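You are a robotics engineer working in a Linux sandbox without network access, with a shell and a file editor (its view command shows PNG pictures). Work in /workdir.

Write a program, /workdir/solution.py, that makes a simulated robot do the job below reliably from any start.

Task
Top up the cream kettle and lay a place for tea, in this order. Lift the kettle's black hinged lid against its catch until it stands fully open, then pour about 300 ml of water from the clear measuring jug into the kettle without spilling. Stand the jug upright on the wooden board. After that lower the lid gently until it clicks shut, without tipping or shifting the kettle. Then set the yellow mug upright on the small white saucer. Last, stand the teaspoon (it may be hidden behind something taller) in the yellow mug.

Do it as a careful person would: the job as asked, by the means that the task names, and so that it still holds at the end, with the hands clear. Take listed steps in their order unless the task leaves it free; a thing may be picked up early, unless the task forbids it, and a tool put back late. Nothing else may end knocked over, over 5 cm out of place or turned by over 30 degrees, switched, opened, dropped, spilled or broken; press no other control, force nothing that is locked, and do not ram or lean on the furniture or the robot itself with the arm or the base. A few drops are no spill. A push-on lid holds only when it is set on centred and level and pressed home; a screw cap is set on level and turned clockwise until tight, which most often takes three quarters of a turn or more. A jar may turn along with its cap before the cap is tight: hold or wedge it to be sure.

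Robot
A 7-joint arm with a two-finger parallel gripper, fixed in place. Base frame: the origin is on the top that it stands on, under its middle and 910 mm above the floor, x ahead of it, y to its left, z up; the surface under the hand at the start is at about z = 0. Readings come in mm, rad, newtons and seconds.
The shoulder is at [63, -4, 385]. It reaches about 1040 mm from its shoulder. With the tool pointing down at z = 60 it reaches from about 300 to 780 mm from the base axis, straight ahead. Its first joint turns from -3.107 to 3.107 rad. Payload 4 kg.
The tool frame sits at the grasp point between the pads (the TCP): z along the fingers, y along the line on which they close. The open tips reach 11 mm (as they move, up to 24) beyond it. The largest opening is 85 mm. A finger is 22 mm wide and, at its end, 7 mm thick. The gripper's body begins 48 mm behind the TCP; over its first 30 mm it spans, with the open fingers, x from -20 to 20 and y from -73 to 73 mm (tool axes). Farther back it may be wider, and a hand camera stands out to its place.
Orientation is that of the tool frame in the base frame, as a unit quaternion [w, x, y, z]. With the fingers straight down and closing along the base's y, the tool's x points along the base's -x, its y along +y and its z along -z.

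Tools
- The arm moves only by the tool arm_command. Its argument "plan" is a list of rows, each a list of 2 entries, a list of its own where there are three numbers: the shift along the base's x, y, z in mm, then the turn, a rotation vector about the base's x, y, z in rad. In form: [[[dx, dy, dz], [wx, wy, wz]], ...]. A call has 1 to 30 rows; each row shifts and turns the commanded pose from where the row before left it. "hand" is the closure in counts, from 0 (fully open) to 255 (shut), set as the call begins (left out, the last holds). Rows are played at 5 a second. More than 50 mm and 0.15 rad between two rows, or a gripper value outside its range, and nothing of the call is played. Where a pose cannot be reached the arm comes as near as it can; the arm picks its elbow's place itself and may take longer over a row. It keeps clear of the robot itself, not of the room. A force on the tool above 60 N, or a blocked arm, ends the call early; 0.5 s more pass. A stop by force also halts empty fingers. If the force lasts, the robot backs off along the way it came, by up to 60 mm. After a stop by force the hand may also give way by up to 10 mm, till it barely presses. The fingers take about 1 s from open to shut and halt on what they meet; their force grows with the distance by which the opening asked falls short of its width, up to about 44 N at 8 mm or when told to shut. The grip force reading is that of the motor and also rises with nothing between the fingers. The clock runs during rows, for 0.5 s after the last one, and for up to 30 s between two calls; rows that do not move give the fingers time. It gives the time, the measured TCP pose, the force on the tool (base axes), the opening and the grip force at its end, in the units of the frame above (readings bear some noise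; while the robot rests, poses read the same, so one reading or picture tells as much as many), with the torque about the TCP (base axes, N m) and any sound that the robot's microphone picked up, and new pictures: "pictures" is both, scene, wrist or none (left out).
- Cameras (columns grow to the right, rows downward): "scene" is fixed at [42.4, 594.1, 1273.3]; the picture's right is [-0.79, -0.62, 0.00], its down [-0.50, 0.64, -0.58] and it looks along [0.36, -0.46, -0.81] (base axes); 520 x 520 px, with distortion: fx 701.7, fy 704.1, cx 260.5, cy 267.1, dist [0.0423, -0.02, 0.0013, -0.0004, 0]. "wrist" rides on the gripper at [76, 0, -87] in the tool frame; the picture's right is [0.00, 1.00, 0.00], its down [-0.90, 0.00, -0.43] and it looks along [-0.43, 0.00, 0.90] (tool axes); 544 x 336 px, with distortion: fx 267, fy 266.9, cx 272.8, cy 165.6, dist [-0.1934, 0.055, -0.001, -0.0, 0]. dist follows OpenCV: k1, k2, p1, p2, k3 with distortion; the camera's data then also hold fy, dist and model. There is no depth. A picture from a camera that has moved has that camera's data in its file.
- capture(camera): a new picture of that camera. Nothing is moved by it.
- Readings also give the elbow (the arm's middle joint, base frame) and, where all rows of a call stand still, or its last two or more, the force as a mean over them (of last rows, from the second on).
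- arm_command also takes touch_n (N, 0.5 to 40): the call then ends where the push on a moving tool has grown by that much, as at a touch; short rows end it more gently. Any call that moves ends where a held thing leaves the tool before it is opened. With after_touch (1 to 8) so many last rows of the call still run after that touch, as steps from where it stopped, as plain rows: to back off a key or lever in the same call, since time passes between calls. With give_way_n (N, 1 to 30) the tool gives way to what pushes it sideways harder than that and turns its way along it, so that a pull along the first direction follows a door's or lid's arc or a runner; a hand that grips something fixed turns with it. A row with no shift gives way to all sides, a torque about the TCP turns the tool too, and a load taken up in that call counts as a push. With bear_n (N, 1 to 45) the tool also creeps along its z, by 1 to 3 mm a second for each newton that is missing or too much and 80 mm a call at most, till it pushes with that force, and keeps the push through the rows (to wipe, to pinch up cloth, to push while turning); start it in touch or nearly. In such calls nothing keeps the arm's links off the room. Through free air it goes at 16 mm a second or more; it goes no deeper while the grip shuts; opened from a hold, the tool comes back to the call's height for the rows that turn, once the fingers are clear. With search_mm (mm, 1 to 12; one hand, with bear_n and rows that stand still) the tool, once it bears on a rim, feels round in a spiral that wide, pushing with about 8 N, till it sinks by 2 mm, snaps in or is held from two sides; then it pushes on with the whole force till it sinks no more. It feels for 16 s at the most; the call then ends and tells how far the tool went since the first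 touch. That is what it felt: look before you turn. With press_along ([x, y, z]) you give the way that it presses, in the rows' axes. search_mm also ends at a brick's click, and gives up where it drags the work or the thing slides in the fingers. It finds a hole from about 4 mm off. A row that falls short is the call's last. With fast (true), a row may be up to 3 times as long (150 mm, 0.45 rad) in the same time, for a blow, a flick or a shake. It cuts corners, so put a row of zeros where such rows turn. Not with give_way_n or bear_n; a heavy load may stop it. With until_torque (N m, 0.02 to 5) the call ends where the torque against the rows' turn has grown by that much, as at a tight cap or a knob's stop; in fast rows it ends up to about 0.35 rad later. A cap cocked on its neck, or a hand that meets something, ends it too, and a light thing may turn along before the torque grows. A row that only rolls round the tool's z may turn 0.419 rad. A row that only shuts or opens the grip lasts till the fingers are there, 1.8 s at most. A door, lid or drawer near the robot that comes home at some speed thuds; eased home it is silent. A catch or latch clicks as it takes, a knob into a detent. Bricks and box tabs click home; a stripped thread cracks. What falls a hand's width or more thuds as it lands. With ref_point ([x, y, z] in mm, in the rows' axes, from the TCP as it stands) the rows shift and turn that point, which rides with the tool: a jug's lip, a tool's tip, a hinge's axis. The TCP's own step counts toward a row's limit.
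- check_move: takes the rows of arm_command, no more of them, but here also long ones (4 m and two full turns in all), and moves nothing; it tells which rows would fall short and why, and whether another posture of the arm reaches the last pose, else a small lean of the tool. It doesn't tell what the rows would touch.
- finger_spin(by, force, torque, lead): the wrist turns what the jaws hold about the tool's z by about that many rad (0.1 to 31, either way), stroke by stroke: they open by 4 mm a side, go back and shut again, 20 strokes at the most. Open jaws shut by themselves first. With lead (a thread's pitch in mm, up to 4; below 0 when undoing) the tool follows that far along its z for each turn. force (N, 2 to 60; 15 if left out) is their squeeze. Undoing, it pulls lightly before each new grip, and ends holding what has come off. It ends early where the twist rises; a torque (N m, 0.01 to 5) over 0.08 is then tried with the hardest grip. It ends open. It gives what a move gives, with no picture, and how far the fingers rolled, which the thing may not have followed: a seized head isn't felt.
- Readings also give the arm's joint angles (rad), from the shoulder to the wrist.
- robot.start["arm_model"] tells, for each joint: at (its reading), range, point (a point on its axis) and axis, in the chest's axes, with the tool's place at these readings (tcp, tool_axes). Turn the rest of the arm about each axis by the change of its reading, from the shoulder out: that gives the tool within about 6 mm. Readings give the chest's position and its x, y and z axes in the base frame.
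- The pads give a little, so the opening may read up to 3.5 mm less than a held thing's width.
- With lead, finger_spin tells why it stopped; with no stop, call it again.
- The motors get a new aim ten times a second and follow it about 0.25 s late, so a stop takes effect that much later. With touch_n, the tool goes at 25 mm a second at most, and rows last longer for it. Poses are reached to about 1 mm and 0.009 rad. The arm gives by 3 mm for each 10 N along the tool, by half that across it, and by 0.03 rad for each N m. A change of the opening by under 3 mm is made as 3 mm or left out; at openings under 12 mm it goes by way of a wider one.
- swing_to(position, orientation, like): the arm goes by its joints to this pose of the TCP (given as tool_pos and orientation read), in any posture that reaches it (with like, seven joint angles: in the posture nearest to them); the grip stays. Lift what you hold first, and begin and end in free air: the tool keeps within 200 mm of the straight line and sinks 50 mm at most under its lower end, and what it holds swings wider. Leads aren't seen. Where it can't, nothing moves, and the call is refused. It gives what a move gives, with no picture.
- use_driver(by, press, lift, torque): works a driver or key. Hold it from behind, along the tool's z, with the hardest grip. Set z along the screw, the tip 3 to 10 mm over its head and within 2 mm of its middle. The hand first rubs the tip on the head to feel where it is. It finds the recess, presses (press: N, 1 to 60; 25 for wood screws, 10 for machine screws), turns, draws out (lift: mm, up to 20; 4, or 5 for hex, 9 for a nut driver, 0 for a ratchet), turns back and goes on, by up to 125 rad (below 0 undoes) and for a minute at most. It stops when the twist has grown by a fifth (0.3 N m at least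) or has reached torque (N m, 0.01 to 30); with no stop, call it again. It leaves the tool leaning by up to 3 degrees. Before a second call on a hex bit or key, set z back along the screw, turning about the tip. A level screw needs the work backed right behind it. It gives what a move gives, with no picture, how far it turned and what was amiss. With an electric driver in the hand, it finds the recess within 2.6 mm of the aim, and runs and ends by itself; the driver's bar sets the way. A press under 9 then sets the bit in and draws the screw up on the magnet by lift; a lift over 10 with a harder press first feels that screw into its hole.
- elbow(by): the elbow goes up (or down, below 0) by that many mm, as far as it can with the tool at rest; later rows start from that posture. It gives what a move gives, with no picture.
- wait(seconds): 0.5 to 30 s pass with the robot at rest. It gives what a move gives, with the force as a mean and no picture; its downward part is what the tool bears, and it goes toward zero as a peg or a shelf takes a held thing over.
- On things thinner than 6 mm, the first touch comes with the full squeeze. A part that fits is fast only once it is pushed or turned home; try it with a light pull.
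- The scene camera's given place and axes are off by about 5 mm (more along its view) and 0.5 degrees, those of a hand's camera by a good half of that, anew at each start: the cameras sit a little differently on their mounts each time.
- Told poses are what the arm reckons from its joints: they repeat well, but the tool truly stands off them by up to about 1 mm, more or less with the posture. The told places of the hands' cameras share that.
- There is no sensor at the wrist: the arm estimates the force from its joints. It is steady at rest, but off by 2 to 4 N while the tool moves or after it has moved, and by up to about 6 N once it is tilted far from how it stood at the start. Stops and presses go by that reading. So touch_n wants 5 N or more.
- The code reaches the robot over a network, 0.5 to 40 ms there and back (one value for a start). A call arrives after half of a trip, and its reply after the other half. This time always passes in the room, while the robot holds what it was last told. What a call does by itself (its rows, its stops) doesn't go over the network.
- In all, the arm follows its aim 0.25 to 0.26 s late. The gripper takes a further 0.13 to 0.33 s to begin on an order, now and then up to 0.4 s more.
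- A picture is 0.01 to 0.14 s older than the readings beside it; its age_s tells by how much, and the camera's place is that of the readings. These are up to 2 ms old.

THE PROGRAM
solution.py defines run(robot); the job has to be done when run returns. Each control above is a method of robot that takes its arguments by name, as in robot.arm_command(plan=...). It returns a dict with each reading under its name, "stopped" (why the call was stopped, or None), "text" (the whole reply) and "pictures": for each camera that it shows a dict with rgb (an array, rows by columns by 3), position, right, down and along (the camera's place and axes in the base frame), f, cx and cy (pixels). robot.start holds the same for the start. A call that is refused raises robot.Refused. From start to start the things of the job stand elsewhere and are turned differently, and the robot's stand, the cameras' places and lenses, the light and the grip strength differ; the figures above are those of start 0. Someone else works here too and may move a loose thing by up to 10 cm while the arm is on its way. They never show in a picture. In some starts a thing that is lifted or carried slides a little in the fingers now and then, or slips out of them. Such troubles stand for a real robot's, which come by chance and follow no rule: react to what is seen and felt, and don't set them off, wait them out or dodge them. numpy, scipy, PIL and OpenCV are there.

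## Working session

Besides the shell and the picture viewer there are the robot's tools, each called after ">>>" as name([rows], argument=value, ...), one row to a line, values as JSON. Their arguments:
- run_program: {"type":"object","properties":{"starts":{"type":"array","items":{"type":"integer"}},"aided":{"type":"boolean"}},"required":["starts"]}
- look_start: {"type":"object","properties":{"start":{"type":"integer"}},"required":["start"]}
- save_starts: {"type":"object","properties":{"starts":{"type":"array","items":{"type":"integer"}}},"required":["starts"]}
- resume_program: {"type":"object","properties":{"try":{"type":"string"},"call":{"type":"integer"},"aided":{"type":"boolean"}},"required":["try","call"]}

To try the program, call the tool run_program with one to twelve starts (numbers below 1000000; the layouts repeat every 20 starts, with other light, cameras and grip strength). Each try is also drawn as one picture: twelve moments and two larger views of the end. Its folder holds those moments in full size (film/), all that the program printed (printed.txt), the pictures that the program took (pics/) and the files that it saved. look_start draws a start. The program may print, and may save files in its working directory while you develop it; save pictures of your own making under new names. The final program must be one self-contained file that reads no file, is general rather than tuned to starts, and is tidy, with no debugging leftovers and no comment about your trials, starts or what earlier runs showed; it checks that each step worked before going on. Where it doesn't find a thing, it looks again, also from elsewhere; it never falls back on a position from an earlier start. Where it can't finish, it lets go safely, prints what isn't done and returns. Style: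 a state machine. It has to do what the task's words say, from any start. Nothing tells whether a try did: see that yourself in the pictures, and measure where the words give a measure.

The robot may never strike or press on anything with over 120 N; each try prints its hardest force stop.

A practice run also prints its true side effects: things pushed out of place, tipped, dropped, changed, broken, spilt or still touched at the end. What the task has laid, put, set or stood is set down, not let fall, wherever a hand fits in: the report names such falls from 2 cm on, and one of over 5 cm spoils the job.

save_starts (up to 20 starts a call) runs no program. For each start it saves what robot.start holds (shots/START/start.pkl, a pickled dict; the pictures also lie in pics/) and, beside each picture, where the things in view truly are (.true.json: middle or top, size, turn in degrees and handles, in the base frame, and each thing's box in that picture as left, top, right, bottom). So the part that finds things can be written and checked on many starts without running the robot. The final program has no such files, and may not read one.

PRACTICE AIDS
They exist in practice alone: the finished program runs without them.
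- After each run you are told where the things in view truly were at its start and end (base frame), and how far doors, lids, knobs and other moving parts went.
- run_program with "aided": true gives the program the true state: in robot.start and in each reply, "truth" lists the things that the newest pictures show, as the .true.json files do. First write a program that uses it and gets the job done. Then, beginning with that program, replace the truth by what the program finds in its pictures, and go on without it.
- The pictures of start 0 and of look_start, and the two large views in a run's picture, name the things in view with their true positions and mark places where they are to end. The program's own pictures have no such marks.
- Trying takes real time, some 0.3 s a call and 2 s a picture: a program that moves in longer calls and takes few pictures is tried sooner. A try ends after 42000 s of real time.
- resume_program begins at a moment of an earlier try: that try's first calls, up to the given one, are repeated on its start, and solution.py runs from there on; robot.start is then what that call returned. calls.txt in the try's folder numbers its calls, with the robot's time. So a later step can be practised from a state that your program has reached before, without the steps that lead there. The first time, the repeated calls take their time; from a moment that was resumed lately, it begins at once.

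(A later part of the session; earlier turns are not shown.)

View /workdir/view/a.png

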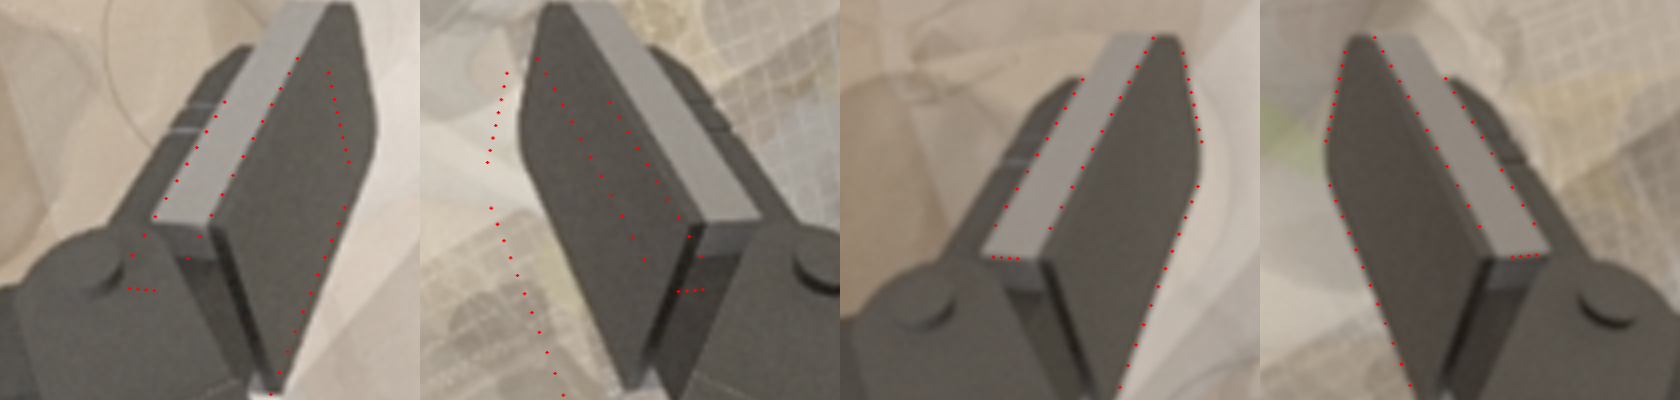

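```bash
cd /workdir && wc -l src/*.py && cat src/10_head.py src/35_sight.py src/36_shapes.py
```

```text
  127 src/10_head.py
  148 src/20_arm.py
  208 src/30_motion.py
  198 src/35_sight.py
  123 src/36_shapes.py
  210 src/40_eyes.py
  114 src/50_moves.py
  361 src/60_job.py
 1489 total
"""Top up the kettle and lay a place for tea.

A state machine takes the steps in order. Each step looks for its things, plans a grip that
the arm can carry through, acts, and checks the outcome before the next step begins.
Lengths are in mm and angles in rad. A pose is a 4 x 4 matrix in the base frame. A thing's own
frame stands on the counter under its body's axis, with x toward its handle (the spoon: its bowl).
"""
import copy
import itertools
from collections import Counter
from collections.abc import Callable
from dataclasses import dataclass

import cv2
import numpy as np
from scipy import ndimage, optimize
from scipy.spatial.transform import Rotation

X, Y, Z = np.eye(3)
deg = np.radians

LID_PIVOT = np.array([62.0, 0, 199])
LID_OPEN = deg(82)
KNOB = np.array([-13.0, 0, 222])
KNOB_WIDTH = 24
JUG_LIP = np.array([-72.0, 0, 144])
JUG_KEEPS = {84: 5, 81: 25, 74: 73, 68.6: 115, 64: 165, 60: 240, 52: 410, 35: 750}  # ml that stay at each tilt
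JUG_HOLDS = {8: 0, 11.5: 25, 15.7: 51, 19.7: 73, 53: 383, 67: 500, 95.5: 750}  # ml under each height of the surface
BOARD_Z = 14
MUG_WIDTH = 78
MUG_FLOOR_Z = 7
SPOON_TIP = np.array([69.0, 0, 7])
SPOON_WIDTH = 6
SAUCER_Z = 6
POUR_ML = 300


class Trouble(Exception):
    """A step did not go as planned."""


class NoWay(Trouble):
    """The arm has no way to do what is asked."""


# ---------------------------------------------------------------- poses

def unit(v):
    return v / np.linalg.norm(v, axis=-1, keepdims=True)


def shift(v):
    pose = np.eye(4)
    pose[:3, 3] = v
    return pose


def turn(axis, angle, about=np.zeros(3)):
    pose = np.eye(4)
    pose[:3, :3] = cv2.Rodrigues(np.asarray(axis, float) * angle)[0]
    pose[:3, 3] = about - pose[:3, :3] @ about
    return pose


def stand(x, y, yaw=0.0, z=0.0):
    return shift([x, y, z]) @ turn(Z, yaw)


HALF_TURN = turn(Z, np.pi)


def apply(pose, points):
    return np.asarray(points) @ pose[:3, :3].T + pose[:3, 3]


def yaw_of(pose):
    return np.arctan2(pose[1, 0], pose[0, 0])


def wrap(angle):
    return (angle + np.pi) % (2 * np.pi) - np.pi


def rotation_between(a, b):
    """The rotation vector, in base axes, that turns pose a into pose b."""
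    return Rotation.from_matrix(b[..., :3, :3] @ np.swapaxes(a[..., :3, :3], -1, -2)).as_rotvec()


def gap(a, b):
    return np.linalg.norm(a[:3, 3] - b[:3, 3])


def between(a, b, count):
    """So many poses on the straight way from a to b, the last of them b."""
    t = np.arange(1, count + 1)[:, None] / count
    poses = np.tile(a, (count, 1, 1))
    poses[:, :3, :3] = Rotation.from_rotvec(t * rotation_between(a, b)).as_matrix() @ a[:3, :3]
    poses[:, :3, 3] += t * (b[:3, 3] - a[:3, 3])
    return list(poses)


def pinch(point, bearing, lean, flip, reach):
    """The tool's pose for a level pinch at point, which lies reach along the fingers from the TCP.

    The wrist leans from the vertical toward bearing; flip puts the camera under it, not over it.
    """
    over = np.diag([-1.0, 1, -1, 1]) @ turn(Z, np.pi * flip)
    return shift(point) @ turn(Z, bearing) @ turn(Y, lean) @ over @ shift([0, 0, -reach])


def backed(pose, distance):
    return pose @ shift([0, 0, -distance])


def raised(pose, height):
    return shift([0, 0, height]) @ pose


def tip_reach(width):
    """How far the fingertips stand out beyond the TCP at this opening."""
    return np.sqrt(57 ** 2 - (width / 2 - 5.4) ** 2) - 32.5


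def closure(width):
    return int(np.clip(round(np.interp(width, [0, 18.4, 52.4, 85], [255, 200, 100, 0])), 0, 255))


# ---------------------------------------------------------------- seeing

class Outline:
    """Edges in space, as probes: each a point, a point along the edge and a point outside it.

    The shade tells how the inside of an edge differs from its outside. The edge of a thin rod
    shows beside its probe, by the rod's radius.
    """

    def __init__(self, probes, shades, beside=0.0):
        self.probes = np.asarray(probes, float)
        self.shades, self.beside = np.broadcast_to(shades, len(probes)), np.broadcast_to(beside, len(probes))

    def __add__(self, other):
        return Outline(np.r_[self.probes, other.probes], np.r_[self.shades, other.shades], np.r_[self.beside, other.beside])

    def at(self, pose):
        return Outline(apply(pose, self.probes), self.shades, self.beside)

    def mirrored(self):
        return self + self.at(np.diag([1.0, -1, 1, 1]))


DARKER, LIGHTER, WARMER, BLUER = range(4)
OPPOSITE = {DARKER: LIGHTER, WARMER: BLUER}
CELL = 3.0


def edge(corners, shade, count, up=Z):
    """An edge through the corners; seen from where up points, its inside is on the left."""
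    corners = np.asarray(corners, float)
    way = np.r_[0, np.cumsum(np.linalg.norm(np.diff(corners, axis=0), axis=1))]
    marks = (np.arange(count)[:, None] + [0.25, 0.5, 0.75]) * way[-1] / count
    points = np.stack([np.interp(marks, way, axis) for axis in corners.T], -1)
    point, along = points[:, 1], unit(points[:, 2] - points[:, 0])
    return Outline(np.stack([point, point + along, point + np.cross(along, up)], 1), shade)


def ring(radius, z, first=0, last=360):
    """Corners of a level circle, or of its arc between two angles in degrees."""
    angles = deg(np.linspace(first, last, 97))
    return np.c_[radius * np.cos(angles), radius * np.sin(angles), np.full(97, z)]


def silhouette(points, eye, shade, count):
    """The edge of a convex solid as an eye sees it."""
    rays, up = points - eye, unit(eye - points.mean(0))
    across = unit(np.cross([0.1, 0.2, 1], up))
    flat = (rays / -(rays @ up)[:, None]) @ np.c_[across, np.cross(up, across)]
    hull = cv2.convexHull(flat.astype(np.float32), returnPoints=False)[:, 0]
    return edge(points[np.r_[hull, hull[0]]], shade, count, up)


def nudge(change):
    """The pose for a shift (mm) and a small turn (degrees), six numbers."""
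    return shift(change[:3]) @ turn(deg(change[3:6]), 1)


class View:
    """A picture of the hand's camera, with the part that the gripper hides left out."""

    def __init__(self, picture, width):
        self.picture = picture
        self.told = shift(picture["position"])
        self.told[:3, :3] = Rotation.from_matrix(np.c_[picture["right"], picture["down"], picture["along"]]).as_matrix()
        self.width = width
        logs = np.log(picture["rgb"].astype(np.float32) + 12)
        light = cv2.GaussianBlur(logs.mean(2), (0, 0), 0.6)
        warm = cv2.GaussianBlur(logs[..., 0] - logs[..., 2], (0, 0), 0.8)
        self.fields = np.array([-light, light, warm, -warm])
        self.camera = self.tool = self.clear = None

    def seat(self, mount, correction):
        """Place the camera by its mount on the hand and the correction to that, and mask the gripper."""
        self.camera, self.tool = self.told @ correction, self.told @ np.linalg.inv(mount)
        self.clear = np.zeros(self.fields.shape[1:], np.uint8)
        self.clear[3:-3, 3:-3] = 1
        inner, tip = self.width / 2 - 1.5, tip_reach(self.width) + 1.5
        pad = [(x, inner + y, tip + z) for x in (-12, 12) for y, z in ((0, 0), (10, 0), (16, -18), (18, -41), (0, -41))]
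        links = [(x, inner + y, tip + z) for x in (-15, 19.5) for y, z in ((1, -47), (23, -47), (59, -82), (1, -82))]
        palm = [(x, y, -58) for x in (0, 30) for y in (0, 24)]
        for part, side in itertools.product((pad, links, palm), (1, -1)):
            self.hide(apply(self.tool, np.multiply(part, [1, side, 1])))
        return self

    def eye(self, place):
        """Where the camera is in the frame of a thing."""
        return apply(np.linalg.inv(place), self.camera[:3, 3])

    def hide(self, points):
        cv2.fillConvexPoly(self.clear, cv2.convexHull(self.project(points).astype(np.int32)), 0)

    def project(self, points):
        picture, (k1, k2, p1, p2, k3) = self.picture, self.picture["dist"]
        local = (points - self.camera[:3, 3]) @ self.camera[:3, :3]
        x, y = np.moveaxis(np.clip(local[..., :2] / np.maximum(local[..., 2:], 1e-3), -3, 3), -1, 0)
        r = x * x + y * y
        bend = 1 + r * (k1 + r * (k2 + r * k3))
        return np.stack([picture["f"] * (x * bend + 2 * p1 * x * y + p2 * (r + 2 * x * x)) + picture["cx"],
                         picture["fy"] * (y * bend + p1 * (r + 2 * y * y) + 2 * p2 * x * y) + picture["cy"]], -1)

    def shows(self, pixels):
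        return ndimage.map_coordinates(self.clear, np.moveaxis(pixels, -1, 0)[::-1], order=0) > 0

    def edges(self, outline, reach):
        """For each probe: its pixel and outward normal, how far off the best edge lies, and its contrast."""
        pixel, along, outside = np.moveaxis(self.project(outline.probes), 1, 0)
        normal = unit((along - pixel)[:, ::-1] * [1, -1] + 1e-9)
        normal *= np.where(np.sum(normal * (outside - pixel), 1) < 0, -1, 1)[:, None]
        steps = np.arange(-reach - 1.25, reach + 1.3, 0.25)
        scale = self.picture["f"] / np.linalg.norm(outline.probes[:, 0] - self.camera[:3, 3], axis=1)
        beside = np.sign(outline.beside) * np.hypot(outline.beside * scale, 1)
        spots = pixel[:, None] + (beside[:, None] + steps)[..., None] * normal[:, None]
        sideways = normal[:, None, ::-1] * [1, -1]
        layer = np.repeat(outline.shades[:, None], len(steps), 1)
        profile = sum(ndimage.map_coordinates(self.fields, [layer, *np.moveaxis(spots + k * sideways, -1, 0)[::-1]],
                                              order=1, mode="nearest") for k in (-1, 0, 1)) / 3
        drop = ndimage.gaussian_filter1d(profile[:, :-8] - profile[:, 8:], 1.5, axis=1, mode="nearest")
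        steps, row = steps[4:-4], np.arange(len(pixel))
        peaks = np.where((drop[:, 1:-1] > drop[:, :-2]) & (drop[:, 1:-1] >= drop[:, 2:]), drop[:, 1:-1], 0)
        best = np.argmax(peaks * np.exp(-(steps[1:-1] / reach) ** 2), 1)
        before, peak, after = (drop[row, best + k] for k in range(3))
        offset = steps[best + 1] + 0.125 * np.clip((after - before) / (2 * peak - before - after + 1e-9), -1, 1)
        contrast = np.where(self.shows(pixel), np.maximum(peaks[row, best], 0), np.nan)
        return pixel, normal, offset, contrast


def fit(view, shape, spread, reaches=(8, 5, 3, 2, 2), faint=0.04):
    """Lay an outline on the picture's edges. shape gives it for some numbers, which may stray by spread from zero.

    Gives the numbers and the share of the visible probes that then lie on an edge.
    """
    spread = np.asarray(spread, float)
    numbers = np.zeros(len(spread))
    for reach in reaches:
        pixel, normal, offset, contrast = view.edges(shape(numbers), reach)
        slopes = np.array([np.sum((view.project(shape(numbers + step).probes[:, 0]) - pixel) * normal, 1) / 0.01
                           for step in np.diag(0.01 * spread)]).T
        trust = np.nan_to_num(contrast ** 2 / (contrast ** 2 + faint ** 2))
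        change = np.zeros(len(spread))
        for slack in np.geomspace(reach, 0.5, 5):
            weight = trust / (1 + ((offset - slopes @ change) / slack) ** 2) ** 2
            change = np.linalg.solve((slopes.T * weight) @ slopes + np.eye(len(spread)),
                                     (slopes.T * weight) @ offset - numbers / spread)
        numbers = numbers + change * spread
    return numbers, agreement(view, shape(numbers), faint)


def agreement(view, outline, faint):
    """The share of the outline's visible probes that lie on an edge of the picture."""
    pixel, _, offset, contrast = view.edges(outline, 3)
    slack = 1 + 0.7 * np.linalg.norm(view.project(outline.probes[:, 2]) - pixel, axis=1)
    return np.sum((np.abs(offset) < slack) & (contrast > faint)) / max(np.isfinite(contrast).sum(), 0.5 * len(pixel))


def slopes_over(views, ground, shade, faint):
    """How clearly, and which way, the shade falls off over a level grid of points, as the mean of the views."""
    total, seen = np.zeros((2, *ground.shape[:2]), np.float32), np.zeros(ground.shape[:2], np.float32)
    for view in views:
        pixels = view.project(ground).astype(np.float32)
        blur = 0.5 * CELL * view.picture["f"] / max(view.camera[2, 3] - ground[0, 0, 2], 100)
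        field = cv2.remap(cv2.GaussianBlur(view.fields[shade], (0, 0), blur), pixels, None, cv2.INTER_LINEAR)
        clear = cv2.erode(cv2.remap(view.clear, pixels, None, cv2.INTER_NEAREST), np.ones((3, 3)))
        slope = 2 * np.array(np.gradient(field)[::-1])
        total -= clear * slope / np.sqrt(cv2.dilate(np.sum(slope ** 2, 0), np.ones((5, 5))) + faint ** 2)
        seen += clear
    return total / (seen + 0.1 * len(views))


def search(views, thing, centre, span):
    """The likeliest poses of a thing within span of centre, best first.

    A pose scores well only where each of the thing's parts has its edges in the pictures.
    """
    border = int(max(np.abs(part.probes[..., :2]).max() for part in thing.parts) * 1.5 / CELL)
    size = 2 * int(span / CELL) + 1
    marks = (np.arange(size + 2 * border) - border - size // 2) * CELL
    ground = np.stack(np.meshgrid(centre[0] + marks, centre[1] + marks, centre[2:3]), -1)[:, :, 0]
    slopes = [{shade: slopes_over(views, ground + part.probes[:, 0, 2].mean() * Z, shade, thing.faint)
               for shade in set(part.shades)} for part in thing.parts]
    best, yaws = np.zeros((size, size), np.float32), np.zeros((size, size))
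    for yaw in deg(np.arange(0, thing.period, thing.yaw_step)):
        score = 1
        for part, maps in zip(thing.parts, slopes):
            own = np.zeros((size, size), np.float32)
            for (point, _, outside), shade in zip(apply(turn(Z, yaw), part.probes), part.shades):
                i, j = np.round(point[1::-1] / CELL).astype(int) + border
                for slope, share in zip(maps[shade], outside - point):
                    own = cv2.scaleAdd(slope[i:i + size, j:j + size], share / len(part.shades), own)
            score = score * np.maximum(own, 0.02)
        yaws[score > best] = yaw
        best = np.maximum(best, score)
    best = best ** (1 / len(thing.parts))
    peaks = np.argwhere((best == ndimage.maximum_filter(best, int(80 / CELL))) & (best > 0.08))
    peaks = sorted(peaks.tolist(), key=lambda peak: -best[tuple(peak)])[:3]
    return [shift(ground[i + border, j + border]) @ turn(Z, yaws[i, j]) for i, j in peaks]


# The edges of the open fingers' pads in the tool frame, by which the camera's place on the hand is checked.
PADS = (edge([(7, 42.5, 10.6), (-8, 42.5, 10.6)], DARKER, 8, -Y)
        + edge([(-10.7, 42.5, 8), (-10.7, 42.5, -24)], DARKER, 12, -Y)
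        + edge([(10.8, 43.9, -24), (10.8, 43.9, 8)], LIGHTER, 12, -X)
        + edge([(10.8, 49.1, 0), (10.8, 49.1, -24)], LIGHTER, 10, -X)
        + edge([(10.8, 48, -26.5), (10.8, 45, -26.5)], LIGHTER, 4, -X)).mirrored()


@dataclass
class Thing:
    """How a thing looks and how much room it takes, in its own frame."""
    outline: Callable       # its exact edges as they show to an eye
    parts: list             # its parts' edges as they look from afar
    faint: float            # the contrast below which such an edge counts for little
    posts: list             # upright posts that cover it
    middle: tuple           # where to look at it,
    distance: float         # from how far
    tilt: float = 0         # and how many degrees off the vertical
    sure: float = 0.7       # the share of its edges that has to be seen
    yaw_step: float = 10    # degrees between the turns that are tried
    period: float = 360     # degrees after which it looks the same

    def laid_on(self, view, guess):
        """The place near the guess where its edges fit the view best, and the share of them that is seen there."""
        outline = self.outline(view.eye(guess))

        def moved(change):
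            return guess @ stand(*change[:2], deg(change[2]))
        numbers, share = fit(view, lambda change: outline.at(moved(change)), [5, 5, 8], faint=min(self.faint / 2, 0.05))
        return moved(numbers), share


def level(corners, z):
    return [(x, y, z) for x, y in corners]


def lid_turn(angle):
    return turn(Y, angle, LID_PIVOT)


def dark_line(corners, count, half_width):
    middle = edge(corners, DARKER, count).probes
    out = half_width * (middle[:, 2:] - middle[:, :1])
    return Outline(middle + out, DARKER) + Outline(middle - out, LIGHTER)


def rod(corners, shade, count, radius, up=Z):
    middle = edge(corners, shade, count, up).probes
    return Outline(middle, shade, radius) + Outline(middle, OPPOSITE[shade], -radius)


LID = edge(ring(59, 196, 15, 133), DARKER, 24).mirrored()
KETTLE_HANDLE = edge(level([(114, 10.8), (70, 10.8)], 183), DARKER, 12).mirrored()
KETTLE_SPOUT = edge(level([(-47, 32), (-60, 19), (-72, 8)], 196), DARKER, 5).mirrored()
KETTLE_OPENING = edge(ring(55, 196, 35, 130) + 0.8 * X, DARKER, 16).mirrored()
OPEN_SPOUT = edge(level([(-47, 28), (-60, 17), (-72, 8)], 196), DARKER, 5).mirrored()
JUG_ROUND = ring(58.6, 144, 0, 125)
JUG_SPOUT = [(-40, 42.3, 144), (-49.5, 31.4, 143.6), (-59, 19.5, 144.6), (-65.6, 10, 146.1), (-68.7, 3.6, 147.1), (-69.4, 0, 147.3)]
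BOARD_HALF = (edge(level([(129, -78), (129, 78)], BOARD_Z), WARMER, 10)
              + edge(level([(118, 89), (-118, 89)], BOARD_Z), WARMER, 14))
MUG_RIM = edge(ring(37.5, 95), BLUER, 32) + edge(ring(40, 93.5, 20, 340), WARMER, 24) + edge(ring(35.7, 95), DARKER, 16)
MUG_HANDLE = edge(level([(70, 6.6), (46, 7.2)], 74), WARMER, 6).mirrored()
SAUCER_RIM = edge(ring(75, 18), LIGHTER, 64)
SPOON_HANDLE = edge([(20, 2.2, 13), (0, 2.5, 10), (-30, 3.3, 4.5), (-64, 4, 1.5)], DARKER, 14).mirrored()
SPOON_BOWL = [edge(ring(1, 13, first, last) * [22.5, 13.8, 1] + [46.5, 0, 0], DARKER, 4).mirrored()
              for first, last in ((0, 50), (50, 120), (120, 160))]

LID_SOLID = np.concatenate([np.maximum(ring(radius, z), [-38.4, -99, 0]) for radius, z in
                            ((52.6, 193), (58.3, 198.2), (57.6, 201), (45, 204.7), (20, 206.5))])
JUG_RIM = (rod(JUG_ROUND, DARKER, 22, 0.85) + rod(JUG_SPOUT, DARKER, 14, 0.85)).mirrored()


def open_kettle_edges(eye):
    """The raised lid hides the opening from behind, and the handle from the front."""
    outline = silhouette(apply(lid_turn(LID_OPEN), LID_SOLID), eye, DARKER, 48)
    if eye[0] < 62 + 0.5 * abs(eye[1]):
        outline += KETTLE_OPENING + OPEN_SPOUT
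    if eye[0] > -30:
        outline += rod([(114, 0, 182), (84, 0, 182)], DARKER, 6, 10.5)
    return outline


def mug_edges(eye):
    """From aside, the mug's yellow shows only on the wall that faces the eye."""
    bearing, away = np.degrees(np.arctan2(eye[1], eye[0])), np.hypot(*eye[:2])
    if away < 60:
        return MUG_RIM + MUG_HANDLE
    half = np.degrees(np.arccos(39 / away))
    foot, top = (ring(radius, z, bearing - half, bearing + half) for radius, z in ((35.8, 3.4), (39.4, 88)))
    return (edge(ring(37.5, 95, bearing - 100, bearing + 100), BLUER, 32) + edge([top[0], *foot, top[-1]], WARMER, 40, unit(eye))
            + rod([(56, 0, 79), (65, 0, 76), (72, 0, 65), (72, 0, 50)], WARMER, 5, 6.5, Y))


KETTLE_POSTS = [(0, 0, 60, 198), (0, 0, 78, 90), (-62, 0, 18, 197), (85, 0, 12, 190), (105, 0, 12, 190),
                (128, 0, 12, 170), (55, -97, 22, 30)]

THINGS = {
    "kettle": Thing(lambda eye: LID + KETTLE_HANDLE + KETTLE_SPOUT, [LID + KETTLE_SPOUT, KETTLE_HANDLE], 0.3,
                    KETTLE_POSTS + [(-13, 0, 13, 227)], (30, 0, 197), 260, yaw_step=5),
    "jug": Thing(lambda eye: JUG_RIM,
                 [dark_line(JUG_ROUND[10:], 12, 3).mirrored(), dark_line(JUG_SPOUT[2:], 4, 3).mirrored()], 0.06,
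                 [(0, 0, 60, 146), (-58, 0, 14, 146), (88, 0, 14, 140)], (10, 0, 100), 280, tilt=30, yaw_step=5),
    "board": Thing(lambda eye: BOARD_HALF + BOARD_HALF.at(HALF_TURN), [BOARD_HALF, BOARD_HALF.at(HALF_TURN)], 0.2,
                   [(x, y, 36, BOARD_Z) for x in (-100, -50, 0, 50, 100) for y in (-60, 0, 60)],
                   (0, 0, BOARD_Z), 340, sure=0.6, yaw_step=3, period=180),
    "mug": Thing(mug_edges, [edge(ring(34.5, 95), BLUER, 24), edge(ring(42, 75), WARMER, 24), MUG_HANDLE],
                 0.25, [(0, 0, 40, 95), (62, 0, 16, 85)], (10, 0, 70), 260, sure=0.6),
    "saucer": Thing(lambda eye: SAUCER_RIM, [SAUCER_RIM], 0.04, [(0, 0, 75, 19)], (0, 0, 10), 300, period=1),
    "spoon": Thing(lambda eye: sum(SPOON_BOWL, SPOON_HANDLE), [SPOON_HANDLE] + SPOON_BOWL, 0.2,
                   [(x, 0, 22, 14) for x in (-50, -15, 20, 50)], (0, 0, 5), 310, sure=0.65, yaw_step=4),
}
OPEN_KETTLE = Thing(open_kettle_edges, [KETTLE_OPENING, OPEN_SPOUT], 0.3,
                    KETTLE_POSTS + [(57, y, 14, 304) for y in (-45, -22, 0, 22, 45)] + [(72, 0, 15, 290)],
                    (-10, 0, 197), 330, sure=0.6, yaw_step=5)


def water_line(z, eye):
    """The far edge of the water's surface in the jug."""
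    radius, away = 46.2 + 0.081 * z, np.degrees(np.arctan2(-eye[1], -eye[0]))
    return (edge(ring(radius, z, away - 95, away + 95), DARKER, 32)
            + edge(ring(radius + 0.8, z, away - 95, away + 95), BLUER, 32))
```

```bash
cd /workdir && cat src/40_eyes.py
```

```text
# Spots on the counter to look at, as (bearing in degrees, distance, degrees off the vertical).
SURVEY = [(-25, 780, 10), (10, 780, 10), (45, 780, 10), (35, 400, 0), (-15, 400, 0)]
WIDER_SURVEY = [(-42, 600, 0), (-30, 850, 20), (-8, 900, 20), (28, 850, 20), (65, 650, 0), (70, 350, 0), (10, 550, 0)]
WITHIN_REACH = 1000
LENIENCE = 0.12  # fewer edges are asked for where a thing is expected and seen from aside


class Eyes:
    """Finds the things with the hand's camera and keeps track of where they stand."""

    def __init__(self, motion):
        self.motion, self.arm = motion, motion.arm
        self.places, self.rivals, self.keep_out = {}, {}, []
        self.lid = 0.0
        self.first = View(motion.reading["pictures"]["wrist"], motion.width)
        self.mount, self.correction = np.linalg.inv(motion.pose) @ self.first.told, np.eye(4)

    def thing(self, name):
        return OPEN_KETTLE if name == "kettle" and self.lid > LID_OPEN / 2 else THINGS[name]

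    def posts(self, *without):
        return self.keep_out + [(*apply(place, [x, y, 0])[:2], radius, place[2, 3] + height)
                                for name, place in self.places.items() if name not in without
                                for x, y, radius, height in self.thing(name).posts]

    def fence_off(self):
        """Keep the arm away from the sink's side of the board, where bottles and the tap stand."""
        board, jug = (self.arm.bearing(self.places[name][:3, 3]) for name in ("board", "jug"))
        bearings = board + np.sign(board - jug) * deg([37, 62, 85])
        self.keep_out = [(*(self.arm.foot + distance * np.array([np.cos(bearing), np.sin(bearing)])), 70, height)
                         for bearing, height in zip(bearings, (200, 430, 430)) for distance in (270, 380, 490)]

    def support(self, name, place):
        """The height of what a thing stands on at this place."""
        for under, height, half_size in (("board", BOARD_Z, (130, 90)), ("saucer", SAUCER_Z, (25, 25))):
            if name not in ("board", "saucer") and under in self.places:
                if np.all(np.abs(apply(np.linalg.inv(self.places[under]), place[:3, 3])[:2]) < half_size):
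                    return height
        return 0

    def snap(self):
        picture = self.motion.robot.capture(camera="wrist")["pictures"]["wrist"]
        return View(picture, self.motion.width).seat(self.mount, self.correction)

    def view_from(self, attitudes, aims, target, distance, onward=()):
        """Take a picture with the hand in one of the attitudes, and the target in line with one of the camera's aims."""
        options = [dict(path=[shift(target - apply(attitude @ self.mount, farther * distance * aim)) @ attitude],
                        cost=cost + 8 * (farther - 1))
                   for (attitude, cost), aim, farther in itertools.product(attitudes, aims, (1, 1.2, 1.45, 1.75, 2.1))]
        posts = self.posts()
        self.motion.reach(self.arm.ranked(options, posts + [CLUTTER], self.motion.balls), posts, onward)
        return self.snap()

    def look(self, target, distance, tilt):
        """Take a picture of a point from so far away, and so many degrees off the vertical."""
        home = self.arm.bearing(target) + np.pi
        attitudes = [(pinch(target, home + deg(side), deg(25.5 + tilt + more), 0, 0), abs(side) / 60 + abs(more) / 10)
                     for side, more in itertools.product((0, 30, -30, 60, -60), (0, 12, -12, 24, -24))]
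        return self.view_from(attitudes, [Z], target, distance)

    def peek(self, target, distance, onward):
        """Take a picture of a point past what the hand holds, which stays as upright as it is."""
        load = self.motion.load[:, :3]
        aside = np.copysign(1, -load[:, 1].mean())
        aims = unit(np.array([(0, -0.36, 1), (0.4 * aside, -0.2, 1), (0.6 * aside, -0.05, 1)]))
        attitudes = [(turn(Z, deg(side)) @ self.motion.pose, abs(side) / 180) for side in range(-180, 180, 20)]
        view = self.view_from(attitudes, aims, target, distance, onward)
        view.hide(apply(view.tool, load))
        return view

    def survey(self, spots):
        return [self.look(apply(turn(Z, deg(bearing)), distance * X), 600, tilt) for bearing, distance, tilt in spots]

    def calibrate(self, views):
        """Find how the camera really sits on the hand, from where the open fingers show in the pictures."""
        mean = copy.copy(views[0])
        mean.fields = np.mean([view.fields for view in views], 0)
        mean.camera, mean.clear = np.eye(4), np.ones(mean.fields.shape[1:], np.uint8)
        numbers, _ = fit(mean, lambda change: PADS.at(np.linalg.inv(self.mount @ nudge(change))),
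                         [1.5, 1.5, 3, 0.3, 0.3, 0.3], (12, 8, 5, 3, 2, 2), 0.1)
        self.correction = nudge(numbers)
        for view in views:
            view.seat(self.mount, self.correction)

    def candidates(self, name, views):
        found = search(views, self.thing(name), (600, 100, 0), 700)
        return [place for place in found if np.hypot(*place[:2, 3]) < WITHIN_REACH]

    def take_stock(self):
        views = [self.first] + self.survey(SURVEY)
        self.calibrate(views)
        self.rivals = {name: self.candidates(name, views) for name in THINGS}
        self.places = {name: found.pop(0) for name, found in self.rivals.items() if found}

    def guesses(self, name):
        """Places where a thing may be: where it was, what else looked like it, and what new surveys show."""
        if name in self.places:
            yield self.places[name]
        yield from self.rivals.pop(name, [])
        for spots in (SURVEY, WIDER_SURVEY):
            yield from self.candidates(name, self.survey(spots))

    def match(self, name, view, guesses, lenience=0.0):
        """The thing's exact place in the view if it stands close to one of the guesses, else None."""
        thing, best, most = self.thing(name), None, self.thing(name).sure - lenience
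        for guess in guesses:
            starts = [stand(*guess[:2, 3], yaw_of(guess) + twist, self.support(name, guess)) for twist in deg([0, 7, -7])]
            place, share = max((thing.laid_on(view, start) for start in starts), key=lambda found: found[1])
            if share > most:
                best, most = place, share + 0.05
        return best

    def locate(self, name):
        """Look at a thing from close by and note its place; gives the view."""
        thing = self.thing(name)
        for guess in self.guesses(name):
            for farther, tilt in ((1, 0), (1, 0), (1.5, 12)):
                view = self.look(apply(guess, thing.middle), farther * thing.distance, thing.tilt + tilt)
                place = self.match(name, view, [guess] + search([view], thing, guess[:3, 3], 150))
                if place is not None and gap(place, guess) < 40:
                    self.places[name] = place
                    return view
                guess = guess if place is None else place
        raise Trouble(f"the {name} was not found")

    def recheck(self, name, onward):
        """With the hand full, look whether a thing has been moved. It has if two pictures agree on a new place."""
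        thing, guess = self.thing(name), self.places[name]
        for farther in (1, 1.15, 1.4):
            try:
                view = self.peek(apply(guess, thing.middle), farther * thing.distance, onward)
            except NoWay:
                return
            guesses = [self.places[name], guess] + search([view], thing, self.places[name][:3, 3], 120)
            place = self.match(name, view, guesses, LENIENCE)
            if place is None:
                continue
            if gap(place, self.places[name]) < 8:
                return
            if gap(place, guess) < 8:
                self.places[name] = place
                return
            guess = place

    def confirm(self, name, view):
        """Make sure that the view shows a thing at its place, and refine that."""
        place = self.match(name, view, [self.places[name]], LENIENCE)
        if place is None or gap(place, self.places[name]) > 12:
            raise Trouble(f"the {name} is no longer where it was")
        self.places[name] = between(self.places[name], place, 2)[0]
        return self.places[name]

    def last_glance(self, name):
        """Make sure that a thing is still there when the fingers, which hide part of it, have almost reached it."""
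        if self.match(name, self.snap(), [self.places[name]], 2.5 * LENIENCE) is None:
            raise Trouble(f"the {name} is no longer where it was")

    def lid_angle(self, view):
        """How far the lid stands open, as the view shows it."""
        def lid(rough, change):
            outline = LID.at(lid_turn(rough + deg(change[0]))) + KETTLE_HANDLE
            return outline.at(self.places["kettle"] @ stand(*change[1:3], deg(change[3])))
        fits = {rough: fit(view, lambda change: lid(rough, change), [4, 3, 3, 2], (16, 10, 5, 3, 2), 0.1)
                for rough in np.linspace(0, LID_OPEN, 11)}
        rough = max(fits, key=lambda angle: fits[angle][1])
        return rough + deg(fits[rough][0][0])

    def water_ml(self, view):
        """How much water the standing jug holds, from the height of its surface in the view; 0 if none shows."""
        def line(z):
            return water_line(z, view.eye(self.places["jug"])).at(self.places["jug"])

        def share(z):
            _, _, offset, contrast = view.edges(line(z), 2)
            return np.mean((contrast > 0.04) & (np.abs(offset) < 1))
        rough = max(range(8, 90), key=share)
        z = rough + fit(view, lambda change: line(rough + change[0]), [5], (3, 2, 2))[0][0]
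        return np.interp(z, list(JUG_HOLDS), list(JUG_HOLDS.values())) if share(z) > 0.5 else 0

    def spoon_in_mug(self, view):
        """Whether the spoon's handle breaks the mug's yellow rim, in a view from above."""
        rings = view.project(apply(self.places["mug"], [ring(radius, 94) for radius in np.arange(36, 42, 0.5)]))
        warmth = ndimage.map_coordinates(view.fields[WARMER], np.moveaxis(rings, -1, 0)[::-1], order=1)
        yellow = warmth.max(0) - np.median(warmth[0])
        return yellow.min() < 0.45 * np.median(yellow)

    def grip_on(self, name, grip):
        """How the hand holds a thing now (the tool's pose in the thing's frame), given how it held it before.

        Where it does not show at once, it is looked for where it may have slid or swung between the pads.
        """
        view = self.snap()
        pads, down = shift([0, 0, 10]), unit(-view.tool[2, :3] * [1, 0, 1])

        def sitting(slide, swing):
            guess = np.linalg.inv(pads) @ shift(slide * down) @ np.linalg.inv(grip)
            outline = THINGS[name].outline(view.eye(view.tool @ pads @ turn(Y, deg(swing)) @ guess))

            def slid(change):
                return pads @ turn(Y, deg(swing)) @ nudge(change) @ guess
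            numbers, share = fit(view, lambda change: outline.at(view.tool @ slid(change)),
                                 [4, 0.6, 4, 4, 4, 4], (24, 24, 12, 8, 5, 3, 3), 0.1)
            return np.linalg.inv(slid(numbers)), share
        best, most = sitting(0, 0)
        if most > 0.5:
            return best
        fits = [sitting(*slip) for slip in itertools.product((0, 10, 20, 30), range(-45, 46, 15))]
        return max([(grip, max(0.62, most + 0.3)), *fits], key=lambda found: found[1])[0]
```

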